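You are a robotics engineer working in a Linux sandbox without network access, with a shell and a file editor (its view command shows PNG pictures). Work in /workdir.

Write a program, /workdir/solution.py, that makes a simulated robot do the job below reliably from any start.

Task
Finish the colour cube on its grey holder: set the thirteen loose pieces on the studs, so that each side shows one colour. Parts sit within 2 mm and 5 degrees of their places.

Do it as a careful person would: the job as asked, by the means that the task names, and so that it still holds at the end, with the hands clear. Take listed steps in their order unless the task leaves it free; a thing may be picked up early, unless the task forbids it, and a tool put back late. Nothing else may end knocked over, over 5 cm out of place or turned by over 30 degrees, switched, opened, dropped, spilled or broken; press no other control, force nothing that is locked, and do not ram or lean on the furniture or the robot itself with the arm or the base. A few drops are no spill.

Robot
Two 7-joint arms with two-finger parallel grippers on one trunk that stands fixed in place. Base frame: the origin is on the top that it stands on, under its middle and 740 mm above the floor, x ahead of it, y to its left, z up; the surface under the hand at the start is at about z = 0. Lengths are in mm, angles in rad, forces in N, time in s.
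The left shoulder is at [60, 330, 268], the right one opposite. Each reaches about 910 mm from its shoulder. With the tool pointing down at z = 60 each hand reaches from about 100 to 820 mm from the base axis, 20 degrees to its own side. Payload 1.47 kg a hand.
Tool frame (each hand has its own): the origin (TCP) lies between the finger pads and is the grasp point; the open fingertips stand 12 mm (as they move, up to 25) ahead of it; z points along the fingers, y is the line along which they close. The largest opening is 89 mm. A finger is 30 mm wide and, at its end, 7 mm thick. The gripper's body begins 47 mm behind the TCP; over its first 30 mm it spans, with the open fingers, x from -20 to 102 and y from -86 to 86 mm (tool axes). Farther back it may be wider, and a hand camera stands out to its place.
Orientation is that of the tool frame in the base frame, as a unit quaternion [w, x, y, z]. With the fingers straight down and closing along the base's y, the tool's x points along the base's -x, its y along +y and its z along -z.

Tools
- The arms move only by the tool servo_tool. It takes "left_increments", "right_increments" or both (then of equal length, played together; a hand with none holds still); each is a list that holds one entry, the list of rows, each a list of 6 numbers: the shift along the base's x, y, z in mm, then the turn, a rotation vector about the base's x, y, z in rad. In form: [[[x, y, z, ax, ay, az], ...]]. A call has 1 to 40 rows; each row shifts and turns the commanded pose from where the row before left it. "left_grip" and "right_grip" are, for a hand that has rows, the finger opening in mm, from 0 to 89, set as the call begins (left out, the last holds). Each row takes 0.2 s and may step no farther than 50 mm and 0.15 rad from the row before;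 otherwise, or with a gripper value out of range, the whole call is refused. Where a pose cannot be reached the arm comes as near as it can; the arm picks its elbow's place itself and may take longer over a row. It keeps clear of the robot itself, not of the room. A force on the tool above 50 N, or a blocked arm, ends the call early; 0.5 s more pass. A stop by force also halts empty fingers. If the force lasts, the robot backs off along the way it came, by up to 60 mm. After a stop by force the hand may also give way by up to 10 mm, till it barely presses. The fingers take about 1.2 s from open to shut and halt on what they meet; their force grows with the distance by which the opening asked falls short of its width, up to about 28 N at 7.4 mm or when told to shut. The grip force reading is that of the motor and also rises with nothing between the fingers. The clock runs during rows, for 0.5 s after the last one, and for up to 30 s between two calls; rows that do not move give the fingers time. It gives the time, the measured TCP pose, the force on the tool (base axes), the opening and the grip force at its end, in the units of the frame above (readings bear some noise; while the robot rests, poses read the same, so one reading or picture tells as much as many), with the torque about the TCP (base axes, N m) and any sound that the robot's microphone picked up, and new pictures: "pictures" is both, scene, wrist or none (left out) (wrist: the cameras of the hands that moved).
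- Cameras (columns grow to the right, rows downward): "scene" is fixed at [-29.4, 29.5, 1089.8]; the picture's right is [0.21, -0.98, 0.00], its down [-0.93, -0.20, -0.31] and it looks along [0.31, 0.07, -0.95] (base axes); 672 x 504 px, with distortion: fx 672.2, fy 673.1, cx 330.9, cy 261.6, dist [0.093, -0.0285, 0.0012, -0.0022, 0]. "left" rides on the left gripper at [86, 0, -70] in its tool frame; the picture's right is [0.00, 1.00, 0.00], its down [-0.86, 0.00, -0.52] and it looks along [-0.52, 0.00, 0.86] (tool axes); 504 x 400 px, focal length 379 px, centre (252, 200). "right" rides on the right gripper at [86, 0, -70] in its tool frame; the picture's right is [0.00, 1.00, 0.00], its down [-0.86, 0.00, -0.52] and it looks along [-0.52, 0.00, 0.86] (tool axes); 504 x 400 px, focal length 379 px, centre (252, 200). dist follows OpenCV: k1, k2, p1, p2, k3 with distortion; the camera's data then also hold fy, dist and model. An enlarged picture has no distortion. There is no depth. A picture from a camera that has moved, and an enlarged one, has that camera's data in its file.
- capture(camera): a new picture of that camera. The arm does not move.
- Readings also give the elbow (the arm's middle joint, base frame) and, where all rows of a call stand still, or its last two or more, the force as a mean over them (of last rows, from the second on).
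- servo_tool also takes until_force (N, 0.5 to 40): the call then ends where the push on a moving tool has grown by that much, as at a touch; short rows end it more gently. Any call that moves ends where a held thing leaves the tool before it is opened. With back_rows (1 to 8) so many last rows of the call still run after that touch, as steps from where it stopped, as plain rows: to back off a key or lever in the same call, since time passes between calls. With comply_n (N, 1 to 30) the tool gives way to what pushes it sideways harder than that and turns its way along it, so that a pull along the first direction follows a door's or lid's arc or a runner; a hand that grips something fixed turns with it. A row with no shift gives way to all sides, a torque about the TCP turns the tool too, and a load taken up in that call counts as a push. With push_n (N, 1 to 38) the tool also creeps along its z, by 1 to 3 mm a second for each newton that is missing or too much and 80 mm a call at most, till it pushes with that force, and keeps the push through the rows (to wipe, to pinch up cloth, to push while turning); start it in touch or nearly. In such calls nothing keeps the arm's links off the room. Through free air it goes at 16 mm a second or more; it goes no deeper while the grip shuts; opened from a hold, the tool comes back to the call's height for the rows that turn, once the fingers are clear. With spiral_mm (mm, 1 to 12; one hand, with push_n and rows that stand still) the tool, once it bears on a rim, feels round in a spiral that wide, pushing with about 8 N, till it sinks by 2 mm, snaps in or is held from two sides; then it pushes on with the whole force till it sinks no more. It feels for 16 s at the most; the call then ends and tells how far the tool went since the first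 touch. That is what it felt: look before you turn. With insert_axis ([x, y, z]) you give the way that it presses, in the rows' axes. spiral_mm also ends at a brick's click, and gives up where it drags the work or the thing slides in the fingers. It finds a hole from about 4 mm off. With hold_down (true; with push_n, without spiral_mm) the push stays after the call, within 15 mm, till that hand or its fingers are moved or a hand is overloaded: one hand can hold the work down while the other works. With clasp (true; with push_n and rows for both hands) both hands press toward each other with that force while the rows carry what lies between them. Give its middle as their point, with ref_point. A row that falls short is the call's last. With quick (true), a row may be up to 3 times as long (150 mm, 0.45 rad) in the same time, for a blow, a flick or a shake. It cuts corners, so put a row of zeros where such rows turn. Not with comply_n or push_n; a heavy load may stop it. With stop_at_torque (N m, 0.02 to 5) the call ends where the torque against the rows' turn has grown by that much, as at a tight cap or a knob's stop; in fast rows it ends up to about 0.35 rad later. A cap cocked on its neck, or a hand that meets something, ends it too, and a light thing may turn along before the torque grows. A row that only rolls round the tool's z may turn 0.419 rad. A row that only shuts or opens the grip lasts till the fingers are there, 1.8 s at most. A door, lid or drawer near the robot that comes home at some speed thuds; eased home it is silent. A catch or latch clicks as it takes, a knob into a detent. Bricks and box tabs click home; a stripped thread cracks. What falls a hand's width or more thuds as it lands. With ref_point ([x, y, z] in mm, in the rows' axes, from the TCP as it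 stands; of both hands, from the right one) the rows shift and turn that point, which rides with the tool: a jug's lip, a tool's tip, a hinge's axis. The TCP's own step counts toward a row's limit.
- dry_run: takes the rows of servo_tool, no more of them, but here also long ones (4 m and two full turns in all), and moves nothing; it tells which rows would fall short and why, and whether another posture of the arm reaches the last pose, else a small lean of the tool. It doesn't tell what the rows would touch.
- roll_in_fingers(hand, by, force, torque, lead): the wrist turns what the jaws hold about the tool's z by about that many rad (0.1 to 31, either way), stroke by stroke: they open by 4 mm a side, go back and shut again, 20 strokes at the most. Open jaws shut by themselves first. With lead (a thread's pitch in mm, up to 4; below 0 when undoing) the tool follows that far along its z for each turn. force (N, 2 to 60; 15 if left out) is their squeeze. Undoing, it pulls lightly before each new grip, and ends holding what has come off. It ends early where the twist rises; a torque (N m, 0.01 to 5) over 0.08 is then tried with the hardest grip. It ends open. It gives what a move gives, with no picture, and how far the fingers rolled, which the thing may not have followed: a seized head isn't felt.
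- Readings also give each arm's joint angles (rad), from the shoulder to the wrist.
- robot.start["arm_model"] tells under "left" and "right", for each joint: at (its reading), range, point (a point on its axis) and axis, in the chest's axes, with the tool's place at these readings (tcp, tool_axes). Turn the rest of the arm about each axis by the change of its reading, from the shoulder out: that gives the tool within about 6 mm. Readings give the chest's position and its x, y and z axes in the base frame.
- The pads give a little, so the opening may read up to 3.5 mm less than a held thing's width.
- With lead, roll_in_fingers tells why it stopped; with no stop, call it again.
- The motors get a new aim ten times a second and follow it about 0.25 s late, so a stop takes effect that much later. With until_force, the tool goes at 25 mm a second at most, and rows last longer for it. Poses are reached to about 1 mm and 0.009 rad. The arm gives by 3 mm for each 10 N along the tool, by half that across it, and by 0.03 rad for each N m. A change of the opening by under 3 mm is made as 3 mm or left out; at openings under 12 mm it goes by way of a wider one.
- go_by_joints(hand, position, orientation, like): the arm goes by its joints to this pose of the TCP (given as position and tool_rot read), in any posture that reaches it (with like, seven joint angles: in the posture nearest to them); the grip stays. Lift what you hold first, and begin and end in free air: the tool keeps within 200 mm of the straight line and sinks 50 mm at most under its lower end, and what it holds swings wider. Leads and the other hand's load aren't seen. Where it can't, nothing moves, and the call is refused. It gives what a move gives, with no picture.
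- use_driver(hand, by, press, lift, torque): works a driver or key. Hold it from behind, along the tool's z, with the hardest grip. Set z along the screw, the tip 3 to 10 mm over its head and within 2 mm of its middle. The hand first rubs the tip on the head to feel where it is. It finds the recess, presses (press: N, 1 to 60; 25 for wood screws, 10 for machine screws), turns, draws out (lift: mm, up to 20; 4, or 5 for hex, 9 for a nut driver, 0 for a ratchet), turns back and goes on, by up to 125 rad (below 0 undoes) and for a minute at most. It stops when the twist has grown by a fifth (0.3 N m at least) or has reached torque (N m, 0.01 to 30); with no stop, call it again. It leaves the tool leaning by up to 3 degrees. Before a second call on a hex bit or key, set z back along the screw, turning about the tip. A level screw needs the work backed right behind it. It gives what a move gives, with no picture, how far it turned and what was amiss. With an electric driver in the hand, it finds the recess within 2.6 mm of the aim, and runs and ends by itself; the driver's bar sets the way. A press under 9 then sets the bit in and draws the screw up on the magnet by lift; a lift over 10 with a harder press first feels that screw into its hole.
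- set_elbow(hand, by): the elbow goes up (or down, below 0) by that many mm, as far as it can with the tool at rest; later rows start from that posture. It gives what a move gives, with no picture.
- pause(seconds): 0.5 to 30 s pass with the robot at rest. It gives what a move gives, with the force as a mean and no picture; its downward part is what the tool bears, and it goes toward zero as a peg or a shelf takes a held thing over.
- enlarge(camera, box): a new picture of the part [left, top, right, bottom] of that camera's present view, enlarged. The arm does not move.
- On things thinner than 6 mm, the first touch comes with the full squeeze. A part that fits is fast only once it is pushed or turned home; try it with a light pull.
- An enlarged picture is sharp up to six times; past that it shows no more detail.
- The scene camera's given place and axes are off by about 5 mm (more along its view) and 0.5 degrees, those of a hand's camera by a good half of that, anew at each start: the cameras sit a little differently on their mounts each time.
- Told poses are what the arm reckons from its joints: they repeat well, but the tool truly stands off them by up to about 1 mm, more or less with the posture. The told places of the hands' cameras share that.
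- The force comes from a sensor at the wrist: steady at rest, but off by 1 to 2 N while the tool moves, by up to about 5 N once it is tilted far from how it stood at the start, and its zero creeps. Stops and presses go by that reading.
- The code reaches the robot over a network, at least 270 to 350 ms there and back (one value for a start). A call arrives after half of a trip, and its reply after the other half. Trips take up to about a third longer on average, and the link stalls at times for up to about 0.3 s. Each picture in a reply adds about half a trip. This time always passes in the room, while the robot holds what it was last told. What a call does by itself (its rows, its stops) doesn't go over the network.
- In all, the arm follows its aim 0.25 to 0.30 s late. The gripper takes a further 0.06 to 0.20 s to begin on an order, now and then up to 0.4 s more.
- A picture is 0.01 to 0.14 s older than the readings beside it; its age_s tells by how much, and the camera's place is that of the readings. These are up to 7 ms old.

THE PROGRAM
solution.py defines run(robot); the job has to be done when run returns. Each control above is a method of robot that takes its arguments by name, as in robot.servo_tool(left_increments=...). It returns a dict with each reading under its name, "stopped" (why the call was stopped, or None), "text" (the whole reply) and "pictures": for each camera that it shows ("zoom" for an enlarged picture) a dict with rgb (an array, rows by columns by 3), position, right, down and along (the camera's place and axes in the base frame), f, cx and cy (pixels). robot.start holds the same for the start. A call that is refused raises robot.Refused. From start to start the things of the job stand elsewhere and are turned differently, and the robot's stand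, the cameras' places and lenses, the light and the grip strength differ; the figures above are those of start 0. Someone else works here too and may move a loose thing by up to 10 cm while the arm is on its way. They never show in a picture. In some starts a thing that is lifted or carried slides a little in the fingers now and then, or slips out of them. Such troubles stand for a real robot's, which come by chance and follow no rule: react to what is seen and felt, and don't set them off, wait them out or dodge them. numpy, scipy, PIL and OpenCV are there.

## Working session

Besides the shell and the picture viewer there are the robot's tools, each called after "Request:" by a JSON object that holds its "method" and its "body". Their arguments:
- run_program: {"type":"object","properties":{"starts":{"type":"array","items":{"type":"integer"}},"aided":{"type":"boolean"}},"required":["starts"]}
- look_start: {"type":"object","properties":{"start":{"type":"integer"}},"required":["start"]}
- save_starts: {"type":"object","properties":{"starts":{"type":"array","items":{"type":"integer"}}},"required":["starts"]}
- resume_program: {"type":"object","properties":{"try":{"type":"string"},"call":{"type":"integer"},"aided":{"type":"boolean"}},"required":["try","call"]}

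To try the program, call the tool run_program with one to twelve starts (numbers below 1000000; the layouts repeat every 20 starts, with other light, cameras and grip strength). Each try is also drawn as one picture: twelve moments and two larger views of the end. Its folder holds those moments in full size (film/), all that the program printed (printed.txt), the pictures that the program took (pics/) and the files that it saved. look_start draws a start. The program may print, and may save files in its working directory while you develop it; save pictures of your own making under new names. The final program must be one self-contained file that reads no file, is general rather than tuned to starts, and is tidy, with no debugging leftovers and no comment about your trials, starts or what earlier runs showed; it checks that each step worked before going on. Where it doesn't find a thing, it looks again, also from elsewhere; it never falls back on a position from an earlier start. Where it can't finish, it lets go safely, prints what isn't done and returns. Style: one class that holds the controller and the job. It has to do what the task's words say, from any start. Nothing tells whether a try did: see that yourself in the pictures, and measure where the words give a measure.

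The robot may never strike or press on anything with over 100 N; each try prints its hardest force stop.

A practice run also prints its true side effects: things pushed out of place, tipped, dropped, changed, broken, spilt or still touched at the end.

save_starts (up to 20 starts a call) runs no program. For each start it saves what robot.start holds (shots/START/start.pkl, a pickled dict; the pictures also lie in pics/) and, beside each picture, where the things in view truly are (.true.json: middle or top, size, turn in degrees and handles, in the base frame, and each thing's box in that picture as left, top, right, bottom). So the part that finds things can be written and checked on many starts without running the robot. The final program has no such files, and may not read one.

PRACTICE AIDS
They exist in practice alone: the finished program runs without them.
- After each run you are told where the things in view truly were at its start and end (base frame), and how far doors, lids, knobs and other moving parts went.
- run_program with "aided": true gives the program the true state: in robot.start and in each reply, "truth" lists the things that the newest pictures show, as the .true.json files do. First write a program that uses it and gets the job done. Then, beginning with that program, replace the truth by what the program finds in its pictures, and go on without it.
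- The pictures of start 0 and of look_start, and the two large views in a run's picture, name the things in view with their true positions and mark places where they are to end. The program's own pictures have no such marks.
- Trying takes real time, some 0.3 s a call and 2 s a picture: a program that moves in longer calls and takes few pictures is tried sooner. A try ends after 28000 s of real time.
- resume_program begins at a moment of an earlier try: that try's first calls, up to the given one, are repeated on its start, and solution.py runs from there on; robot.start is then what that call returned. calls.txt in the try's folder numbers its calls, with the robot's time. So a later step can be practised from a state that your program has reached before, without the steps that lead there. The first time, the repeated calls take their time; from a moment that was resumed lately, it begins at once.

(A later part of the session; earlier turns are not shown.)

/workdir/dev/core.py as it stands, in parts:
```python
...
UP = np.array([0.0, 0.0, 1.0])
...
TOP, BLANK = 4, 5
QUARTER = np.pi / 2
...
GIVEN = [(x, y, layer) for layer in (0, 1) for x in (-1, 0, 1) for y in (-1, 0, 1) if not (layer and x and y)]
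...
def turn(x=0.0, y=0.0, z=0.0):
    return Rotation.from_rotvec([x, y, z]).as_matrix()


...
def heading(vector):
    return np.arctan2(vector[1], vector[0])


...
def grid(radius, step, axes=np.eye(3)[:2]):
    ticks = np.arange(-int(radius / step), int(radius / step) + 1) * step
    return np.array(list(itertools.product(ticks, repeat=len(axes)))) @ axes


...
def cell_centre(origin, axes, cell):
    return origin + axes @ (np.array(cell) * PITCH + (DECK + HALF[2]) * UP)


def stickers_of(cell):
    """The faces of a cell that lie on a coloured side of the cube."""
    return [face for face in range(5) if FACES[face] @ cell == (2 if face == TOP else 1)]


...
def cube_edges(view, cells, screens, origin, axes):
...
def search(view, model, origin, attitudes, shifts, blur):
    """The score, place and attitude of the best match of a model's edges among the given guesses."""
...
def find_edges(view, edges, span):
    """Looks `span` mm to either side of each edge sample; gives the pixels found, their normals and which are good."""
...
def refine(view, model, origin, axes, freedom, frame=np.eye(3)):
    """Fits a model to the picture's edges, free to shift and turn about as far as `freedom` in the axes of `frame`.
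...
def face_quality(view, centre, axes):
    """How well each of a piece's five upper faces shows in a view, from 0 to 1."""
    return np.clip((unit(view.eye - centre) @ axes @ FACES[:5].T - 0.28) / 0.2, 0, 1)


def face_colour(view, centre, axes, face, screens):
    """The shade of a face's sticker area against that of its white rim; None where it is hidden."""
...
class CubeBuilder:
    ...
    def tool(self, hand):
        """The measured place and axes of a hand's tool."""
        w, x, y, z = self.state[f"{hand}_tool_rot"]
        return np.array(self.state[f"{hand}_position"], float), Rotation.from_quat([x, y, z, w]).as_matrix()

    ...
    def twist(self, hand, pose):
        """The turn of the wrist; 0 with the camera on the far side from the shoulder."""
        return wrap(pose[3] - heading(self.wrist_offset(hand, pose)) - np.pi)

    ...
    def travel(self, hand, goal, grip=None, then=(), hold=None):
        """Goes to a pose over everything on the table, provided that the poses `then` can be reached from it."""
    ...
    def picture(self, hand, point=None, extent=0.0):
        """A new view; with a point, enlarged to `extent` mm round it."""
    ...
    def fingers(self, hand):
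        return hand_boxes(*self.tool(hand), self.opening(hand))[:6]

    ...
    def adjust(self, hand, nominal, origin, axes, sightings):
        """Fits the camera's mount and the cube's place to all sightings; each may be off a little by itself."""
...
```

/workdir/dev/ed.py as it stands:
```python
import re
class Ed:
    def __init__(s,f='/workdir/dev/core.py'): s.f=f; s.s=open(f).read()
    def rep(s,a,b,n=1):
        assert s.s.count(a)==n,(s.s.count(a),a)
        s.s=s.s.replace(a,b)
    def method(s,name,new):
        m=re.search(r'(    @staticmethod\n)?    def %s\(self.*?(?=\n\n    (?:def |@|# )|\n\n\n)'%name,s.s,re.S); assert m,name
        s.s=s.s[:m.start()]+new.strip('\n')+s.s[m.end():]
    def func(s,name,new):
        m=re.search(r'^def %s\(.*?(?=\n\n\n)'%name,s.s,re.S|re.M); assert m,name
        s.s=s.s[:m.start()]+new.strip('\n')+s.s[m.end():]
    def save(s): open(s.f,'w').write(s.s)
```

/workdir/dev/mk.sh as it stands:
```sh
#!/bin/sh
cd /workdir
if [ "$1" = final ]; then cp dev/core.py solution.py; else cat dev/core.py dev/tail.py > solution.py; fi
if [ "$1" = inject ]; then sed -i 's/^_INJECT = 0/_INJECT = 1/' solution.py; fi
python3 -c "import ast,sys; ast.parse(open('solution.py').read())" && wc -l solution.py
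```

Request:
{"method": "run_program", "body": {"starts": [22,23,24,25,26,32,33,34,36,41,47,50], "aided": true}}

```text
start 22: the program ran to its end; ended at 754 s after 414 calls; force stops 0; side effects: none; picture: runs/018_start22/film.png
truly, at the start (base frame, mm): studded piece middle [270.0, 166.0, 17.0], turned 25.0 degrees; studded piece middle [260.0, -233.0, 17.0], turned -124.0 degrees; studded piece middle [303.0, -115.0, 17.0], turned 92.0 degrees; studded piece middle [201.0, 267.0, 17.0], turned 14.0 degrees; plain piece middle [269.0, -160.0, 12.0], turned 6.0 degrees; edge piece middle [424.0, 19.0, 12.0], turned -84.0 degrees; edge piece middle [345.0, 189.0, 12.0], turned 27.0 degrees; edge piece middle [129.0, -90.0, 12.0], turned -94.0 degrees; edge piece middle [419.0, 209.0, 12.0], turned -166.0 degrees; corner piece middle [404.0, 109.0, 12.0], turned -10.0 degrees; corner piece middle [246.0, 382.0, 12.0], turned -35.0 degrees; corner piece middle [128.0, 135.0, 12.0], turned -88.0 degrees; corner piece middle [54.0, 135.0, 12.0], turned 64.0 degrees; cube leaflet middle [583.0, 40.0, 133.0], turned -90.0 degrees; tennis ball middle [444.0, 365.0, 33.0], turned 98.0 degrees
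truly, at the end (base frame, mm): studded piece middle [314.0, 65.0, 59.0], turned -90.0 degrees; studded piece middle [314.0, 15.0, 59.0], turned -90.0 degrees; studded piece middle [264.0, 15.0, 59.0], turned -90.0 degrees; studded piece middle [264.0, 65.0, 59.0], turned -90.0 degrees; plain piece middle [289.0, 40.0, 80.0], turned 179.0 degrees; edge piece middle [314.0, 40.0, 80.0], turned -90.0 degrees; edge piece middle [264.0, 40.0, 80.0], turned -90.0 degrees; edge piece middle [289.0, 65.0, 80.0], turned -90.0 degrees; edge piece middle [289.0, 15.0, 80.0], turned -90.0 degrees; corner piece middle [314.0, 65.0, 80.0], turned -90.0 degrees; corner piece middle [314.0, 15.0, 80.0], turned -90.0 degrees; corner piece middle [264.0, 15.0, 80.0], turned -90.0 degrees; corner piece middle [263.0, 65.0, 80.0], turned -89.0 degrees; tennis ball middle [444.0, 365.0, 33.0], turned 98.0 degrees; fan motor middle [369.0, -540.0, 11.0], turned -90.0 degrees; fan shell middle [247.0, -560.0, 11.0], turned -87.0 degrees
The cube is finished.
[290 520] inhand (0, -1, 2) 3 (array([-1.9,  0.2,  1.8]), -0.3) 1.0 edge [  0.   6. -32.] yaw -90.0 tilt 0
[311 557] inhand (1, 1, 2) 0 (array([1.2, 0.2, 3.1]), -0.2) 1.0 corn [  1.2  -0.3 -33.4] yaw -90.0 tilt 0
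[329 590] pick ((1, -1, 2), 'left', 3, (-0.55, -0.55)) [259.3 374.7  36.7] True [ 0.  0. 29.] 0
[414 754] END open [] pics 123 real 717

start 23: the program ran to its end; ended at 756 s after 430 calls; force stops 0; side effects: none; picture: runs/018_start23/film.png
truly, at the start (base frame, mm): studded piece middle [191.0, 96.0, 17.0], turned 31.0 degrees; studded piece middle [238.0, -135.0, 17.0], turned 40.0 degrees; studded piece middle [188.0, -252.0, 17.0], turned -40.0 degrees; studded piece middle [307.0, 243.0, 17.0], turned 140.0 degrees; plain piece middle [384.0, -109.0, 12.0], turned -79.0 degrees; edge piece middle [457.0, -7.0, 12.0], turned 103.0 degrees; edge piece middle [244.0, -59.0, 12.0], turned 50.0 degrees; edge piece middle [386.0, -178.0, 12.0], turned -126.0 degrees; edge piece middle [256.0, 95.0, 12.0], turned -24.0 degrees; corner piece middle [352.0, -296.0, 12.0], turned -107.0 degrees; corner piece middle [413.0, 143.0, 12.0], turned 48.0 degrees; corner piece middle [435.0, -203.0, 12.0], turned -58.0 degrees; corner piece middle [411.0, -26.0, 12.0], turned 21.0 degrees; tennis ball middle [489.0, 322.0, 33.0], turned 77.0 degrees; cube leaflet middle [617.0, -69.0, 133.0], turned -94.0 degrees
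truly, at the end (base frame, mm): studded piece middle [364.0, 15.0, 59.0], turned -90.0 degrees; studded piece middle [364.0, -35.0, 59.0], turned -90.0 degrees; studded piece middle [314.0, -35.0, 59.0], turned -90.0 degrees; studded piece middle [314.0, 15.0, 59.0], turned -90.0 degrees; plain piece middle [339.0, -10.0, 80.0], turned 90.0 degrees; edge piece middle [364.0, -10.0, 80.0], turned -90.0 degrees; edge piece middle [314.0, -10.0, 80.0], turned -90.0 degrees; edge piece middle [339.0, 15.0, 80.0], turned -90.0 degrees; edge piece middle [339.0, -35.0, 80.0], turned -89.0 degrees; corner piece middle [365.0, 16.0, 80.0], turned -90.0 degrees; corner piece middle [364.0, -34.0, 80.0], turned -90.0 degrees; corner piece middle [314.0, -35.0, 80.0], turned -91.0 degrees; corner piece middle [315.0, 16.0, 80.0], turned -90.0 degrees; tennis ball middle [489.0, 322.0, 33.0], turned 77.0 degrees; fan motor middle [419.0, -590.0, 11.0], turned -90.0 degrees
The cube is finished.
[166 280] pick ((-1, -1, 1), 'right', 0, (-0.55, -0.55)) [ 197.5 -240.7   37. ] True [ 0.  0. 29.] 0
[390 678] pick ((-1, 1, 2), 'right', 3, (0, 0)) [413.7 -25.6  34.1] True [-4.  0. 22.] -0.3
[430 756] END open [] pics 132 real 740

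start 24: the program ran to its end; ended at 697 s after 406 calls; force stops 0; side effects: none; picture: runs/018_start24/film.png
truly, at the start (base frame, mm): studded piece middle [219.0, -68.0, 17.0], turned 119.0 degrees; studded piece middle [202.0, 2.0, 17.0], turned -25.0 degrees; studded piece middle [269.0, -411.0, 17.0], turned -87.0 degrees; studded piece middle [342.0, -162.0, 17.0], turned -32.0 degrees; plain piece middle [432.0, 32.0, 12.0], turned 123.0 degrees; edge piece middle [384.0, 115.0, 12.0], turned 79.0 degrees; edge piece middle [412.0, -336.0, 12.0], turned 75.0 degrees; edge piece middle [336.0, -209.0, 12.0], turned -78.0 degrees; edge piece middle [411.0, -154.0, 12.0], turned 168.0 degrees; corner piece middle [338.0, 60.0, 12.0], turned -120.0 degrees; corner piece middle [454.0, 282.0, 12.0], turned -115.0 degrees; corner piece middle [296.0, 151.0, 12.0], turned -109.0 degrees; corner piece middle [286.0, -232.0, 12.0], turned 20.0 degrees; cube leaflet middle [588.0, -99.0, 133.0], turned -89.0 degrees; tennis ball middle [558.0, 258.0, 33.0], turned 70.0 degrees
truly, at the end (base frame, mm): studded piece middle [364.0, -35.0, 59.0], turned -90.0 degrees; studded piece middle [364.0, -85.0, 59.0], turned -90.0 degrees; studded piece middle [314.0, -85.0, 59.0], turned -90.0 degrees; studded piece middle [314.0, -35.0, 59.0], turned -90.0 degrees; plain piece middle [339.0, -60.0, 80.0], turned -90.0 degrees; edge piece middle [364.0, -60.0, 80.0], turned -90.0 degrees; edge piece middle [314.0, -60.0, 80.0], turned -90.0 degrees; edge piece middle [339.0, -35.0, 80.0], turned -90.0 degrees; edge piece middle [339.0, -85.0, 80.0], turned -90.0 degrees; corner piece middle [364.0, -35.0, 80.0], turned -90.0 degrees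; corner piece middle [364.0, -85.0, 80.0], turned -91.0 degrees; corner piece middle [314.0, -85.0, 80.0], turned -90.0 degrees; corner piece middle [314.0, -35.0, 80.0], turned -90.0 degrees; tennis ball middle [558.0, 258.0, 33.0], turned 70.0 degrees; cube leaflet middle [588.0, -99.0, 133.0], turned -89.0 degrees
The cube is finished.
[154 268] pick ((-1, -1, 1), 'right', 1, (0.35, 0.35)) [ 269.3 -414.3   34.4] True [-4.  0. 22.] 0
[406 697] END open [] pics 121 real 672

start 25: the program ran to its end; ended at 757 s after 427 calls; force stops 0; side effects: none; picture: runs/018_start25/film.png
truly, at the start (base frame, mm): studded piece middle [269.0, 93.0, 17.0], turned -165.0 degrees; studded piece middle [474.0, 22.0, 17.0], turned -134.0 degrees; studded piece middle [149.0, 47.0, 17.0], turned -172.0 degrees; studded piece middle [335.0, 219.0, 17.0], turned -132.0 degrees; plain piece middle [223.0, -132.0, 12.0], turned -134.0 degrees; edge piece middle [436.0, -50.0, 12.0], turned -127.0 degrees; edge piece middle [311.0, -143.0, 12.0], turned -12.0 degrees; edge piece middle [463.0, -104.0, 12.0], turned 144.0 degrees; edge piece middle [474.0, 167.0, 12.0], turned -62.0 degrees; corner piece middle [380.0, -322.0, 12.0], turned 55.0 degrees; corner piece middle [408.0, -107.0, 12.0], turned 3.0 degrees; corner piece middle [342.0, 143.0, 12.0], turned 174.0 degrees; corner piece middle [318.0, 297.0, 12.0], turned 21.0 degrees; tennis ball middle [486.0, 310.0, 33.0], turned 68.0 degrees; cube leaflet middle [634.0, 7.0, 133.0], turned -90.0 degrees
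truly, at the end (base frame, mm): studded piece middle [364.0, 15.0, 59.0], turned -90.0 degrees; studded piece middle [364.0, -35.0, 59.0], turned -89.0 degrees; studded piece middle [314.0, -35.0, 59.0], turned -90.0 degrees; studded piece middle [314.0, 15.0, 59.0], turned -90.0 degrees; plain piece middle [339.0, -10.0, 80.0], turned 0.0 degrees; edge piece middle [364.0, -10.0, 80.0], turned -90.0 degrees; edge piece middle [314.0, -10.0, 80.0], turned -90.0 degrees; edge piece middle [339.0, 15.0, 80.0], turned -90.0 degrees; edge piece middle [339.0, -35.0, 80.0], turned -90.0 degrees; corner piece middle [364.0, 15.0, 80.0], turned -90.0 degrees; corner piece middle [364.0, -35.0, 80.0], turned -89.0 degrees; corner piece middle [314.0, -36.0, 80.0], turned -90.0 degrees; corner piece middle [314.0, 15.0, 80.0], turned -90.0 degrees; fan motor middle [419.0, -590.0, 11.0], turned -90.0 degrees
The cube is finished.
[301 523] STOP ['move', 'travel', 'place'] [370.1, -81.7, 154.4] stopped in row 23 (right hand): the held thing left the tool; the comm
[323 564] pick ((1, 1, 2), 'left', 3, (-0.35, -0.35)) [ 361.3 -111.8   31.4] True [-4.  0. 22.] 0.3
[427 757] END open [] pics 129 real 747

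start 26: the program ran to its end; ended at 696 s after 407 calls; force stops 0; side effects: none; picture: runs/018_start26/film.png
truly, at the start (base frame, mm): studded piece middle [483.0, 397.0, 17.0], turned -161.0 degrees; studded piece middle [392.0, -275.0, 17.0], turned 106.0 degrees; studded piece middle [488.0, -84.0, 17.0], turned 50.0 degrees; studded piece middle [446.0, 222.0, 17.0], turned 179.0 degrees; plain piece middle [391.0, -124.0, 12.0], turned 161.0 degrees; edge piece middle [393.0, 221.0, 12.0], turned 25.0 degrees; edge piece middle [343.0, -53.0, 12.0], turned -90.0 degrees; edge piece middle [312.0, 226.0, 12.0], turned -84.0 degrees; edge piece middle [403.0, 284.0, 12.0], turned -50.0 degrees; corner piece middle [391.0, -13.0, 12.0], turned 49.0 degrees; corner piece middle [489.0, 322.0, 12.0], turned -50.0 degrees; corner piece middle [255.0, -145.0, 12.0], turned 109.0 degrees; corner piece middle [325.0, -104.0, 12.0], turned -132.0 degrees; cube leaflet middle [633.0, 90.0, 133.0], turned -90.0 degrees; tennis ball middle [575.0, 383.0, 33.0], turned 102.0 degrees
truly, at the end (base frame, mm): studded piece middle [364.0, 115.0, 59.0], turned -90.0 degrees; studded piece middle [364.0, 65.0, 59.0], turned -90.0 degrees; studded piece middle [314.0, 65.0, 59.0], turned -90.0 degrees; studded piece middle [314.0, 115.0, 59.0], turned -89.0 degrees; plain piece middle [339.0, 90.0, 80.0], turned -90.0 degrees; edge piece middle [364.0, 90.0, 80.0], turned -90.0 degrees; edge piece middle [314.0, 90.0, 80.0], turned -90.0 degrees; edge piece middle [339.0, 115.0, 80.0], turned -88.0 degrees; edge piece middle [339.0, 65.0, 80.0], turned -90.0 degrees; corner piece middle [364.0, 116.0, 80.0], turned -91.0 degrees; corner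 piece middle [364.0, 65.0, 80.0], turned -90.0 degrees; corner piece middle [314.0, 65.0, 80.0], turned -90.0 degrees; corner piece middle [314.0, 115.0, 80.0], turned -89.0 degrees; fan motor middle [419.0, -490.0, 11.0], turned -90.0 degrees; tennis ball middle [575.0, 383.0, 33.0], turned 102.0 degrees; fan shell middle [297.0, -510.0, 11.0], turned -87.0 degrees
The cube is finished.
[170 289] pick ((-1, 1, 1), 'left', 1, None) [445.1 223.   42.3] False [ 0.  0. 30.] 0
[407 696] END open [] pics 126 real 686

start 32: the program ran to its end; ended at 860 s after 466 calls; force stops 0; side effects: none; picture: runs/018_start32/film.png
truly, at the start (base frame, mm): studded piece middle [446.0, 245.0, 17.0], turned -67.0 degrees; studded piece middle [398.0, -131.0, 17.0], turned -7.0 degrees; studded piece middle [453.0, 20.0, 17.0], turned 174.0 degrees; studded piece middle [472.0, 85.0, 17.0], turned -109.0 degrees; plain piece middle [211.0, -233.0, 12.0], turned 128.0 degrees; edge piece middle [278.0, 88.0, 12.0], turned 105.0 degrees; edge piece middle [483.0, -332.0, 12.0], turned -13.0 degrees; edge piece middle [349.0, -189.0, 12.0], turned -163.0 degrees; edge piece middle [110.0, -25.0, 12.0], turned -113.0 degrees; corner piece middle [456.0, -139.0, 12.0], turned -48.0 degrees; corner piece middle [247.0, -4.0, 12.0], turned 130.0 degrees; corner piece middle [359.0, 121.0, 12.0], turned 81.0 degrees; corner piece middle [425.0, 165.0, 12.0], turned 149.0 degrees; tennis ball middle [559.0, 300.0, 33.0], turned 67.0 degrees; cube leaflet middle [633.0, 4.0, 133.0], turned -91.0 degrees
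truly, at the end (base frame, mm): studded piece middle [364.0, 15.0, 59.0], turned -89.0 degrees; studded piece middle [364.0, -35.0, 59.0], turned -91.0 degrees; studded piece middle [314.0, -35.0, 59.0], turned -90.0 degrees; studded piece middle [314.0, 15.0, 59.0], turned -90.0 degrees; plain piece middle [339.0, -10.0, 80.0], turned 91.0 degrees; edge piece middle [364.0, -10.0, 80.0], turned -90.0 degrees; edge piece middle [314.0, -10.0, 80.0], turned -90.0 degrees; edge piece middle [339.0, 15.0, 80.0], turned -90.0 degrees; edge piece middle [339.0, -35.0, 80.0], turned -90.0 degrees; corner piece middle [364.0, 15.0, 80.0], turned -90.0 degrees; corner piece middle [364.0, -34.0, 80.0], turned -90.0 degrees; corner piece middle [315.0, -35.0, 80.0], turned -90.0 degrees; corner piece middle [314.0, 16.0, 80.0], turned -90.0 degrees; tennis ball middle [559.0, 300.0, 33.0], turned 67.0 degrees; fan motor middle [419.0, -590.0, 11.0], turned -90.0 degrees
The cube is finished.
[211 377] pick (None, 'right', 2, (-0.55, -0.55)) [ 221.2 -225.1   37. ] True [ 0.  0. 29.] 0
[318 578] pick (None, 'right', 0, (0, 0)) [112.5 -27.7  34. ] True [-4.  0. 22.] 0
[383 699] pick ((1, -1, 2), 'right', 3, (0, 0)) [244.1  -3.5  34. ] True [-4.  0. 22.] 0.3
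[466 860] END open [] pics 143 real 797

start 33: the program ran to its end; ended at 721 s after 416 calls; force stops 0; side effects: none; picture: runs/018_start33/film.png
truly, at the start (base frame, mm): studded piece middle [451.0, 269.0, 17.0], turned -118.0 degrees; studded piece middle [226.0, 52.0, 17.0], turned 9.0 degrees; studded piece middle [212.0, -203.0, 17.0], turned 155.0 degrees; studded piece middle [417.0, 52.0, 17.0], turned 143.0 degrees; plain piece middle [452.0, -97.0, 12.0], turned -161.0 degrees; edge piece middle [427.0, 114.0, 12.0], turned 172.0 degrees; edge piece middle [477.0, 2.0, 12.0], turned -10.0 degrees; edge piece middle [146.0, -215.0, 12.0], turned 166.0 degrees; edge piece middle [373.0, -232.0, 12.0], turned 17.0 degrees; corner piece middle [389.0, -393.0, 12.0], turned -101.0 degrees; corner piece middle [176.0, 145.0, 12.0], turned -169.0 degrees; corner piece middle [271.0, -164.0, 12.0], turned -10.0 degrees; corner piece middle [347.0, 80.0, 12.0], turned 16.0 degrees; tennis ball middle [583.0, 214.0, 33.0], turned 99.0 degrees; cube leaflet middle [633.0, -60.0, 133.0], turned -90.0 degrees
truly, at the end (base frame, mm): studded piece middle [364.0, -35.0, 59.0], turned -92.0 degrees; studded piece middle [364.0, -85.0, 59.0], turned -90.0 degrees; studded piece middle [314.0, -85.0, 59.0], turned -90.0 degrees; studded piece middle [314.0, -35.0, 59.0], turned -91.0 degrees; plain piece middle [339.0, -60.0, 80.0], turned 0.0 degrees; edge piece middle [364.0, -60.0, 80.0], turned -90.0 degrees; edge piece middle [314.0, -60.0, 80.0], turned -90.0 degrees; edge piece middle [339.0, -35.0, 80.0], turned -90.0 degrees; edge piece middle [339.0, -85.0, 80.0], turned -90.0 degrees; corner piece middle [364.0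, -35.0, 80.0], turned -93.0 degrees; corner piece middle [364.0, -85.0, 80.0], turned -90.0 degrees; corner piece middle [314.0, -85.0, 80.0], turned -91.0 degrees; corner piece middle [314.0, -35.0, 80.0], turned -91.0 degrees; tennis ball middle [583.0, 214.0, 33.0], turned 99.0 degrees
The cube is finished.
[274 464] pick ((0, 1, 2), 'right', 2, (-0.55, -0.55)) [ 150.1 -198.4   36.7] True [ 0.  0. 29.] 0
[416 720] END open [] pics 123 real 697

start 34: the program ran to its end; ended at 780 s after 450 calls; force stops 0; side effects: none; picture: runs/018_start34/film.png
truly, at the start (base frame, mm): studded piece middle [403.0, -81.0, 17.0], turned 167.0 degrees; studded piece middle [366.0, 51.0, 17.0], turned -178.0 degrees; studded piece middle [448.0, -205.0, 17.0], turned -9.0 degrees; studded piece middle [172.0, -48.0, 17.0], turned -77.0 degrees; plain piece middle [308.0, -184.0, 12.0], turned -69.0 degrees; edge piece middle [76.0, 125.0, 12.0], turned -95.0 degrees; edge piece middle [378.0, -273.0, 12.0], turned 66.0 degrees; edge piece middle [192.0, -94.0, 12.0], turned 7.0 degrees; edge piece middle [116.0, -15.0, 12.0], turned 22.0 degrees; corner piece middle [432.0, 48.0, 12.0], turned 89.0 degrees; corner piece middle [394.0, 320.0, 12.0], turned 115.0 degrees; corner piece middle [107.0, 39.0, 12.0], turned -36.0 degrees; corner piece middle [333.0, 173.0, 12.0], turned -73.0 degrees; cube leaflet middle [583.0, -10.0, 133.0], turned -90.0 degrees; tennis ball middle [492.0, 310.0, 33.0], turned 65.0 degrees
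truly, at the end (base frame, mm): studded piece middle [314.0, -35.0, 59.0], turned -90.0 degrees; studded piece middle [264.0, -35.0, 59.0], turned -90.0 degrees; studded piece middle [264.0, 15.0, 59.0], turned -90.0 degrees; plain piece middle [289.0, -10.0, 80.0], turned 91.0 degrees; edge piece middle [314.0, -10.0, 80.0], turned -90.0 degrees; edge piece middle [264.0, -10.0, 80.0], turned -90.0 degrees; edge piece middle [289.0, 15.0, 80.0], turned -90.0 degrees; edge piece middle [289.0, -35.0, 80.0], turned -90.0 degrees; corner piece middle [314.0, 15.0, 80.0], turned -90.0 degrees; corner piece middle [315.0, -34.0, 80.0], turned -90.0 degrees; corner piece middle [264.0, -35.0, 80.0], turned -90.0 degrees; corner piece middle [264.0, 15.0, 80.0], turned -89.0 degrees; tennis ball middle [492.0, 310.0, 33.0], turned 65.0 degrees; fan motor middle [369.0, -590.0, 11.0], turned -90.0 degrees
The cube is finished.
[154 264] pick ((-1, -1, 1), 'right', 3, (0.35, 0.35)) [ 445.  -203.4   34.2] True [-4.  0. 22.] 0
[170 297] STOP ['move', 'travel', 'place'] [314.2, -87.0, 110.0] stopped in row 20 (right hand): the held thing left the tool; the comm
[281 494] inhand (-1, 0, 2) 2 (array([-0.5,  0.1,  3. ]), 0.8) 1.0 edge [  4.7  -0.2 -33.3] yaw -90.0 tilt 1
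[387 672] pick ((-1, -1, 2), 'left', 2, None) [104.2  37.8  42.3] False [ 0.  0. 30.] 0
[450 780] END open [] pics 138 real 758

start 36: the program ran to its end; ended at 837 s after 486 calls; force stops 0; side effects: none; picture: runs/018_start36/film.png
truly, at the start (base frame, mm): studded piece middle [268.0, 138.0, 17.0], turned 115.0 degrees; studded piece middle [214.0, 141.0, 17.0], turned 134.0 degrees; studded piece middle [393.0, -330.0, 17.0], turned -46.0 degrees; studded piece middle [405.0, 190.0, 17.0], turned 110.0 degrees; plain piece middle [355.0, -210.0, 12.0], turned -1.0 degrees; edge piece middle [369.0, 86.0, 12.0], turned -118.0 degrees; edge piece middle [165.0, -284.0, 12.0], turned -148.0 degrees; edge piece middle [424.0, -242.0, 12.0], turned -58.0 degrees; edge piece middle [269.0, -121.0, 12.0], turned -91.0 degrees; corner piece middle [230.0, 53.0, 12.0], turned -173.0 degrees; corner piece middle [479.0, 109.0, 12.0], turned 105.0 degrees; corner piece middle [463.0, -53.0, 12.0], turned -20.0 degrees; corner piece middle [181.0, 344.0, 12.0], turned 5.0 degrees; cube leaflet middle [625.0, 22.0, 133.0], turned -92.0 degrees; tennis ball middle [557.0, 316.0, 33.0], turned 98.0 degrees
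truly, at the end (base frame, mm): studded piece middle [364.0, 15.0, 59.0], turned -91.0 degrees; studded piece middle [364.0, -35.0, 59.0], turned -90.0 degrees; studded piece middle [314.0, -35.0, 59.0], turned -90.0 degrees; studded piece middle [314.0, 15.0, 59.0], turned -90.0 degrees; plain piece middle [339.0, -10.0, 80.0], turned -180.0 degrees; edge piece middle [364.0, -10.0, 80.0], turned -89.0 degrees; edge piece middle [314.0, -10.0, 80.0], turned -90.0 degrees; edge piece middle [339.0, 15.0, 80.0], turned -92.0 degrees; edge piece middle [339.0, -35.0, 80.0], turned -90.0 degrees; corner piece middle [364.0, 15.0, 80.0], turned -91.0 degrees; corner piece middle [364.0, -34.0, 80.0], turned -90.0 degrees; corner piece middle [315.0, -35.0, 80.0], turned -90.0 degrees; corner piece middle [314.0, 15.0, 80.0], turned -90.0 degrees; tennis ball middle [557.0, 316.0, 33.0], turned 98.0 degrees; fan motor middle [419.0, -590.0, 11.0], turned -90.0 degrees
The cube is finished.
[118 196] pick ((1, 1, 1), 'left', 0, None) [266.7 139.4  42.3] False [ 0.  0. 30.] 0
[155 264] STOP ['move', 'travel', 'place'] [250.9, 97.1, 85.1] stopped in row 10 (right hand): the held thing left the tool; the comm
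[299 519] pick ((-1, 0, 2), 'right', 1, (-0.55, -0.55)) [ 177.4 -278.9   36.9] True [ 0.  0. 29.] 0
[446 763] pick ((-1, 1, 2), 'left', 3, (-0.55, -0.55)) [195.5 343.6  37.1] True [ 0.  0. 29.] 0
[486 837] END open [] pics 151 real 787

start 41: the program ran to its end; ended at 84 s after 40 calls; force stops 0; side effects: none; picture: runs/018_start41/film.png
truly, at the start (base frame, mm): studded piece middle [330.0, -11.0, 17.0], turned 61.0 degrees; studded piece middle [175.0, -422.0, 17.0], turned 75.0 degrees; studded piece middle [249.0, 88.0, 17.0], turned -123.0 degrees; plain piece middle [202.0, -199.0, 12.0], turned 145.0 degrees; edge piece middle [252.0, -36.0, 12.0], turned 75.0 degrees; edge piece middle [428.0, 18.0, 12.0], turned -134.0 degrees; edge piece middle [346.0, -466.0, 12.0], turned -174.0 degrees; edge piece middle [476.0, -132.0, 12.0], turned 59.0 degrees; corner piece middle [349.0, -259.0, 12.0], turned -40.0 degrees; corner piece middle [306.0, 136.0, 12.0], turned 169.0 degrees; corner piece middle [282.0, -180.0, 12.0], turned 5.0 degrees; corner piece middle [191.0, -291.0, 12.0], turned -159.0 degrees; tennis ball middle [532.0, 159.0, 33.0], turned 108.0 degrees; cube leaflet middle [633.0, -110.0, 133.0], turned -90.0 degrees
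truly, at the end (base frame, mm): studded piece middle [340.0, 265.0, 17.0], turned 178.0 degrees; studded piece middle [330.0, -11.0, 17.0], turned 61.0 degrees; studded piece middle [175.0, -422.0, 17.0], turned 75.0 degrees; studded piece middle [249.0, 88.0, 17.0], turned -123.0 degrees; plain piece middle [202.0, -199.0, 12.0], turned 145.0 degrees; edge piece middle [252.0, -36.0, 12.0], turned 75.0 degrees; edge piece middle [428.0, 18.0, 12.0], turned -134.0 degrees; edge piece middle [346.0, -466.0, 12.0], turned -174.0 degrees; corner piece middle [349.0, -259.0, 12.0], turned -40.0 degrees; corner piece middle [306.0, 136.0, 12.0], turned 169.0 degrees; corner piece middle [282.0, -180.0, 12.0], turned 5.0 degrees; corner piece middle [191.0, -291.0, 12.0], turned -159.0 degrees; tennis ball middle [532.0, 159.0, 33.0], turned 108.0 degrees; cube leaflet middle [633.0, -110.0, 133.0], turned -90.0 degrees
Stopped early: the left camera does not make out the cube.
Not done: the cells (x, y, layer) [(1, 1, 1), (1, -1, 1), (-1, -1, 1), (-1, 1, 1), (0, 0, 2), (1, 0, 2), (-1, 0, 2), (0, 1, 2), (0, -1, 2), (1, 1, 2), (1, -1, 2), (-1, -1, 2), (-1, 1, 2)].
[40 84] END open [(1, 1, 1), (1, -1, 1), (-1, -1, 1), (-1, 1, 1), (0, 0, 2), (1, 0, 2), (-1, 0, 2), (0, 1, 2), (0, -1, 2), (1, 1, 2), (1, -1, 2), (-1, -1, 2), (-1, 1, 2)] pics 11 real 74

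start 47: the program ran to its end; ended at 757 s after 436 calls; force stops 0; side effects: none; picture: runs/018_start47/film.png
truly, at the start (base frame, mm): studded piece middle [103.0, 25.0, 17.0], turned 127.0 degrees; studded piece middle [349.0, -147.0, 17.0], turned -35.0 degrees; studded piece middle [418.0, -252.0, 17.0], turned -12.0 degrees; studded piece middle [376.0, -80.0, 17.0], turned -86.0 degrees; plain piece middle [310.0, -70.0, 12.0], turned 34.0 degrees; edge piece middle [367.0, 172.0, 12.0], turned -113.0 degrees; edge piece middle [434.0, -105.0, 12.0], turned 116.0 degrees; edge piece middle [233.0, -182.0, 12.0], turned 25.0 degrees; edge piece middle [238.0, 158.0, 12.0], turned 130.0 degrees; corner piece middle [317.0, 222.0, 12.0], turned -24.0 degrees; corner piece middle [437.0, 67.0, 12.0], turned -66.0 degrees; corner piece middle [245.0, -312.0, 12.0], turned -58.0 degrees; corner piece middle [226.0, -85.0, 12.0], turned -54.0 degrees; cube leaflet middle [580.0, 47.0, 133.0], turned -89.0 degrees; tennis ball middle [504.0, 375.0, 33.0], turned 55.0 degrees
truly, at the end (base frame, mm): studded piece middle [314.0, 65.0, 59.0], turned -90.0 degrees; studded piece middle [314.0, 15.0, 59.0], turned -89.0 degrees; studded piece middle [264.0, 15.0, 59.0], turned -90.0 degrees; studded piece middle [264.0, 65.0, 59.0], turned -90.0 degrees; plain piece middle [289.0, 40.0, 80.0], turned -179.0 degrees; edge piece middle [314.0, 40.0, 80.0], turned -90.0 degrees; edge piece middle [264.0, 40.0, 80.0], turned -90.0 degrees; edge piece middle [289.0, 65.0, 80.0], turned -90.0 degrees; edge piece middle [289.0, 15.0, 80.0], turned -90.0 degrees; corner piece middle [314.0, 65.0, 80.0], turned -90.0 degrees; corner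 piece middle [314.0, 15.0, 80.0], turned -90.0 degrees; corner piece middle [264.0, 15.0, 80.0], turned -90.0 degrees; corner piece middle [264.0, 65.0, 80.0], turned -89.0 degrees; tennis ball middle [504.0, 375.0, 33.0], turned 55.0 degrees; fan motor middle [369.0, -540.0, 11.0], turned -90.0 degrees; fan shell middle [247.0, -560.0, 11.0], turned -87.0 degrees
The cube is finished.
[104 182] pick ((1, 1, 1), 'left', 2, (0, 0)) [104.5  27.3  34.3] True [-4.  0. 22.] 0
[222 381] pick ((1, 0, 2), 'left', 0, None) [370.3 169.9  42. ] False [-4.  0. 30.] 0
[436 757] END open [] pics 136 real 726

start 50: the program ran to its end; ended at 821 s after 481 calls; force stops 0; side effects: none; picture: runs/018_start50/film.png
truly, at the start (base frame, mm): studded piece middle [126.0, 167.0, 17.0], turned -158.0 degrees; studded piece middle [394.0, -171.0, 17.0], turned 70.0 degrees; studded piece middle [145.0, 62.0, 17.0], turned 99.0 degrees; studded piece middle [276.0, 138.0, 17.0], turned 127.0 degrees; plain piece middle [224.0, 27.0, 12.0], turned -160.0 degrees; edge piece middle [418.0, 251.0, 12.0], turned 97.0 degrees; edge piece middle [225.0, -245.0, 12.0], turned 167.0 degrees; edge piece middle [328.0, -253.0, 12.0], turned 129.0 degrees; edge piece middle [231.0, 375.0, 12.0], turned -9.0 degrees; corner piece middle [195.0, 180.0, 12.0], turned 137.0 degrees; corner piece middle [167.0, 268.0, 12.0], turned 96.0 degrees; corner piece middle [224.0, -89.0, 12.0], turned 136.0 degrees; corner piece middle [463.0, 1.0, 12.0], turned -165.0 degrees; cube leaflet middle [627.0, -8.0, 133.0], turned -88.0 degrees; tennis ball middle [509.0, 386.0, 33.0], turned 93.0 degrees
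truly, at the end (base frame, mm): studded piece middle [364.0, 65.0, 59.0], turned -90.0 degrees; studded piece middle [364.0, 15.0, 59.0], turned -90.0 degrees; studded piece middle [314.0, 15.0, 59.0], turned -90.0 degrees; studded piece middle [314.0, 65.0, 59.0], turned -90.0 degrees; plain piece middle [339.0, 40.0, 80.0], turned 0.0 degrees; edge piece middle [364.0, 40.0, 80.0], turned -90.0 degrees; edge piece middle [314.0, 40.0, 80.0], turned -90.0 degrees; edge piece middle [339.0, 65.0, 80.0], turned -90.0 degrees; edge piece middle [339.0, 15.0, 80.0], turned -90.0 degrees; corner piece middle [364.0, 65.0, 80.0], turned -90.0 degrees; corner piece middle [364.0, 15.0, 80.0], turned -91.0 degrees; corner piece middle [314.0, 15.0, 80.0], turned -90.0 degrees; corner piece middle [315.0, 66.0, 80.0], turned -90.0 degrees; tennis ball middle [509.0, 386.0, 33.0], turned 93.0 degrees; fan motor middle [419.0, -540.0, 11.0], turned -90.0 degrees; fan shell middle [297.0, -560.0, 11.0], turned -87.0 degrees
The cube is finished.
[116 197] pick ((1, 1, 1), 'left', 0, (-0.35, -0.35)) [130.9 158.2  31.7] True [-4.  0. 22.] 0
[258 447] inhand (-1, 0, 2) 0 (array([ 4.5, -0.2, -4.9]), 3.2) 0.93 edge [  1.9   1.  -29.9] yaw -90.0 tilt 0
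[311 537] pick ((0, -1, 2), 'left', 3, (-0.55, -0.55)) [246.1 373.9  37. ] False [ 0.  0. 29.] 0
[330 568] pick ((0, -1, 2), 'left', 0, (-0.55, -0.55)) [233.6 391.4  37. ] True [ 0.  0. 29.] 0
[398 675] pick ((1, -1, 2), 'left', 2, (-0.55, -0.55)) [183.2 270.7  36.7] True [ 0.  0. 29.] 0
[481 821] END open [] pics 129 real 783
```

```bash
cd /workdir && cut -c1-220 runs/018_start41/trace.txt; grep -l "passed its limit\|leant" runs/018*/trace.txt
```

```text
[1 3]    move/prepare/build left [481.5, 91.6, 322.0] o 88.9 F [-0.1, 0.0, 0.3]  
[2 3]    wall 492.0
[2 3]    overhang 32.25 ['swing', 'park', 'prepare', 'build']
[2 3]    overhang 21.16 ['swing', 'park', 'prepare', 'build']
[2 3]    overhang 17.34 ['swing', 'park', 'prepare', 'build']
[2 3]    overhang 27.22 ['swing', 'park', 'prepare', 'build']
[2 3]    overhang 7.53 ['swing', 'park', 'prepare', 'build']
[2 3]    overhang 7.34 ['swing', 'park', 'prepare', 'build']
[3 6]    swing/park/prepare left [459.3, 197.9, 359.9] o 88.9 F [-0.1, 0.1, 0.0]  
[3 6]    overhang 18.01 ['swing', 'park', 'prepare', 'build']
[4 8]    swing/park/prepare left [359.6, 330.3, 360.1] o 88.9 F [0.3, 0.3, -0.4]  
[5 12]    swing/park/prepare right [360.6, -330.1, 359.7] o 88.9 F [0.0, 0.0, 0.2]  
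[6 15]    swing/find_cube/prepare right [400.6, -31.7, 400.2] o 88.9 F [0.0, 0.1, -0.3]  
[7 15]    wall 492.0
[7 15]    fit find_cube q 0.56 [ 338.7 -113.1   -0.1] d [-0.8 -0.6 -0.1] [ 0.1  0.  -0.6]
[9 28]    move/travel/calibrate right [338.2, -172.7, 135.0] o 88.9 F [0.0, 0.1, -0.1]  
[10 28]    fit calibrate q 0.91 [ 337.2 -114.1    5.7] d [-1.5 -4.1  5.8] [0.1 0.1 0.6]
[12 33]    move/travel/calibrate right [398.8, -113.7, 135.2] o 88.9 F [0.1, 0.0, -0.1]  
[13 33]    fit calibrate q 0.88 [ 343.  -110.3    0.2] d [ 0.4 -0.1  0.3] [-0.1  0.   0.2]
[15 37]    move/travel/calibrate right [340.6, -52.5, 135.6] o 88.9 F [0.2, -0.1, 0.0]  
[16 37]    fit calibrate q 0.91 [ 338.7 -110.     0.2] d [0.4 0.5 0.3] [-0.1 -0.  -0.1]
[18 42]    move/travel/calibrate right [278.9, -112.1, 135.0] o 88.9 F [-0.1, -0.2, 0.3]  
[19 42]    fit calibrate q 0.91 [ 338.2 -110.2   -0.4] d [-0.2 -0.5 -0.3] [-0.1  0.1  0. ]
[21 52]    move/travel/calibrate right [336.1, -212.4, 260.4] o 88.9 F [0.2, 0.2, -0.2]  
[22 52]    fit calibrate q 0.94 [ 339.  -109.4    0.1] d [ 0.6 -0.6  0.1] [-0.1 -0.2  0. ]
[24 60]    move/travel/calibrate right [339.2, -13.1, 259.6] o 88.9 F [0.1, 0.1, -0.3]  
[25 60]    fit calibrate q 0.95 [ 338.5 -109.9   -0.3] d [-0.  -0.2 -0.2] [-0.1 -0.   0. ]
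[25 60] cal right [ 338.5 -109.7   -0.1] 0.2 [ 82.7   0.1 -65.1]
[26 62]    swing/park/use right [359.9, -330.5, 359.8] o 88.9 F [0.2, 0.0, -0.3]  
[26 62]    overhang 18.11 ['reachable', 'travel', 'calibrate', 'prepare']
[26 62]    overhang 31.91 ['swing', 'travel', 'calibrate', 'prepare']
[26 62]    overhang 63.78 ['swing', 'travel', 'calibrate', 'prepare']
[26 62]    overhang 58.7 ['swing', 'travel', 'calibrate', 'prepare']
[26 62]    overhang 237.1 ['reachable', 'travel', 'calibrate', 'prepare']
[26 62]    overhang 24.85 ['swing', 'travel', 'calibrate', 'prepare']
[26 62]    overhang 37.24 ['swing', 'travel', 'calibrate', 'prepare']
[26 62]    overhang 40.76 ['swing', 'travel', 'calibrate', 'prepare']
[28 68]    move/travel/calibrate left [399.0, -114.0, 134.8] o 88.9 F [0.0, 0.0, -0.1]  
[29 68]    fit calibrate q 0.84 [ 339.6 -107.9   -1.2] d [-0.1  0.2 -1.1] [ 0.3 -0.1  0.2]
[31 73]    move/travel/calibrate left [340.4, -52.8, 135.0] o 88.9 F [0.3, 0.3, 0.1]  
[32 73]    fit calibrate q 0.89 [ 338.5 -108.7   -0.1] d [ 0.4 -0.3 -0. ] [-0.  -0.1 -0. ]
[33 73] dry ['travel', 'calibrate', 'prepare'] left hand would fall short: row 14 (row 14: the arm would meet the other arm; short by 111.0 mm and 0.0 rad; another posture of the arm reaches the last pose)
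[34 76]    move/swing/travel left [339.7, -52.6, 225.5] o 88.9 F [0.7, 0.4, -0.2]  
[35 76] REFUSED go_by_joints ['swing', 'travel', 'calibrate'] it found no way there; nothing moved
[36 76] REFUSED go_by_joints ['swing', 'travel', 'calibrate'] it found no way there; nothing moved
[38 79]    move/travel/calibrate left [340.4, -12.7, 260.0] o 88.9 F [0.0, 0.5, 0.0]  
[39 79]    fit calibrate q 0.94 [ 337.8 -109.3   -0.1] d [ 0.4  0.1 -0. ] [-0.  0. -0.]
[39 79]    overhang 25.49 ['swing', 'park', 'withdraw', 'run']
[39 79]    overhang 7.55 ['swing', 'park', 'withdraw', 'run']
[40 84]    swing/park/withdraw left [359.9, 330.0, 359.9] o 88.9 F [0.2, -0.3, -0.3]  
[40 84] palette [[-64.0, -75.0, 11.0], [-130.0, 8.0, -7.0], [-36.0, -30.0, -91.0], [-28.0, 59.0, 48.0], [0.0, 0.0, 0.0], [0.0, 0.0, 0.0]]
[40 84] END open [(1, 1, 1), (1, -1, 1), (-1, -1, 1), (-1, 1, 1), (0, 0, 2), (1, 0, 2), (-1, 0, 2), (0, 1, 2), (0, -1, 2), (1, 1, 2), (1, -1, 2), (-1, -1, 2), (-1, 1, 2)] pics 11 real 74
```

```bash
cd /workdir && cat > dev/e8.py <<'E'
import sys; sys.path.insert(0,'dev')
from ed import Ed
e=Ed()
e.method('calibrate','''
    def calibrate(self, hand, origin, axes):
        """Looks at the cube from all sides, to learn its place, its colours and how the camera sits on this hand."""
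        self.cube[hand] = origin, axes
        centre = origin + 50 * UP
        nominal, sightings, poses = self.lens[hand], [], []
        for sides, height, back in (((0, 1, 2, 3), 135, 60), ((1, 3), 260, 100),
                                    ((0.5, 1.5, 2.5, 3.5), 145, 90), ((0, 2), 260, 100)):
            ring = [self.side_pose(hand, side, height, back) for side in sides]
            poses += sorted(ring, key=lambda pose: self.twist(hand, pose))
        for pose in poses:
            if len(sightings) == 6 or not self.travel(hand, pose):
                continue
            view, screens = self.picture(hand, centre, 125), self.fingers(hand)

            def model(place, attitude):
                return cube_edges(view, GIVEN, screens, place, attitude)

            _, place, attitude = search(view, model, self.cube[hand][0], [self.cube[hand][1]], grid(11, 1.0), 0.7)
            support, place, attitude = refine(view, model, place, attitude, np.array([4, 4, 4, 0.005, 0.005, 0.05]))
            if support < 0.4:
                continue
            edges = model(place, attitude)
            found, normal, good = find_edges(view, edges, 0.8)
            sightings.append((self.tool(hand), view, (edges[good, 0] - place) @ attitude, found[good], normal[good]))
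            self.adjust(hand, nominal, origin, axes, sightings)
            for side in range(4):
                if pose[2] < 140 or not self.colours[side]:
                    self.note_colour(view, place, attitude, side, screens)
        if len(sightings) < 3:
            raise RuntimeError(f"the {hand} camera does not make out the cube")

    def note_colour(self, view, origin, axes, side, screens):
        """Notes the colour of those stickers of one side of the cube that show well."""
        for cell in GIVEN:
            centre = cell_centre(origin, axes, cell)
            if side in stickers_of(cell) and face_quality(view, centre, axes)[side] > 0.4:
                colour = face_colour(view, centre, axes, side, screens)
                self.colours[side] += [] if colour is None else [colour]
''')
e.method('side_pose','''
    def side_pose(self, hand, side, height, back):
        """A pose from which the camera looks down at one side of the cube or, between two sides, at a corner."""
        origin, axes = self.cube[hand]
        out = axes @ turn(z=side * QUARTER)[:, 0]
        return np.r_[(origin + back * out)[:2], height, heading(-out), 0]
''')
e.rep('''            self.calibrate(hand, origin, axes)
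''','''            self.calibrate(hand, origin, axes)
        if not all(self.colours[:TOP]):
            raise RuntimeError("a side of the cube could not be seen")
''')
e.save()
E
python3 dev/e8.py && sh dev/mk.sh && awk 'length>120{print FILENAME": "FNR": "length}' dev/core.py; for f in runs/01[3-8]*/trace.txt; do echo -n "$f "; grep -m1 "cal right" $f | cut -d' ' -f3-10 | tr '\n' ' '; echo -n " sightings: "; grep -c "fit calibrate" $f; done | awk '$NF<12'
```

```text
1472 solution.py
runs/013_start6/trace.txt cal right [339.3  90.4  -0. ]  sightings: 11
runs/013_start9/trace.txt cal right [ 289.5 -109.8     sightings: 11
runs/014_start9/trace.txt cal right [ 289.3 -109.7     sightings: 11
runs/015_start0/trace.txt cal right [338.5  90.7  -0.1] 0.74  sightings: 11
runs/015_start1/trace.txt cal right [ 339.  -109.8    sightings: 11
runs/015_start9/trace.txt cal right [ 289.5 -109.7     sightings: 11
runs/017_start1/trace.txt cal right [ 339.2 -109.6   -0.1]  sightings: 11
runs/018_start41/trace.txt cal right [ 338.5 -109.7   -0.1]  sightings: 9
```

```bash
cd /workdir && for f in runs/01[3-8]*/trace.txt; do s=$(echo $f | sed 's/.*start\([0-9]*\).*/\1/'); echo "$((s%20)) $(grep -m1 'cal right' $f | sed 's/.*cal right \[\([^]]*\)\].*/\1/' | awk '{printf "%d %d", $1+0.5, $2}')"; done | sort -n | awk '!s[$1]++' | tr '\n' ';'
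```

```text
0 339 90;1 339 -109;2 289 40;3 339 -10;4 339 -59;5 339 -10;6 338 90;7 289 39;8 339 -9;9 289 -109;10 339 40;11 240 -59;12 339 -10;13 339 -59;14 289 -9;15 289 -59;16 339 -10;17 339 -59;18 339 -59;19 289 40;
```

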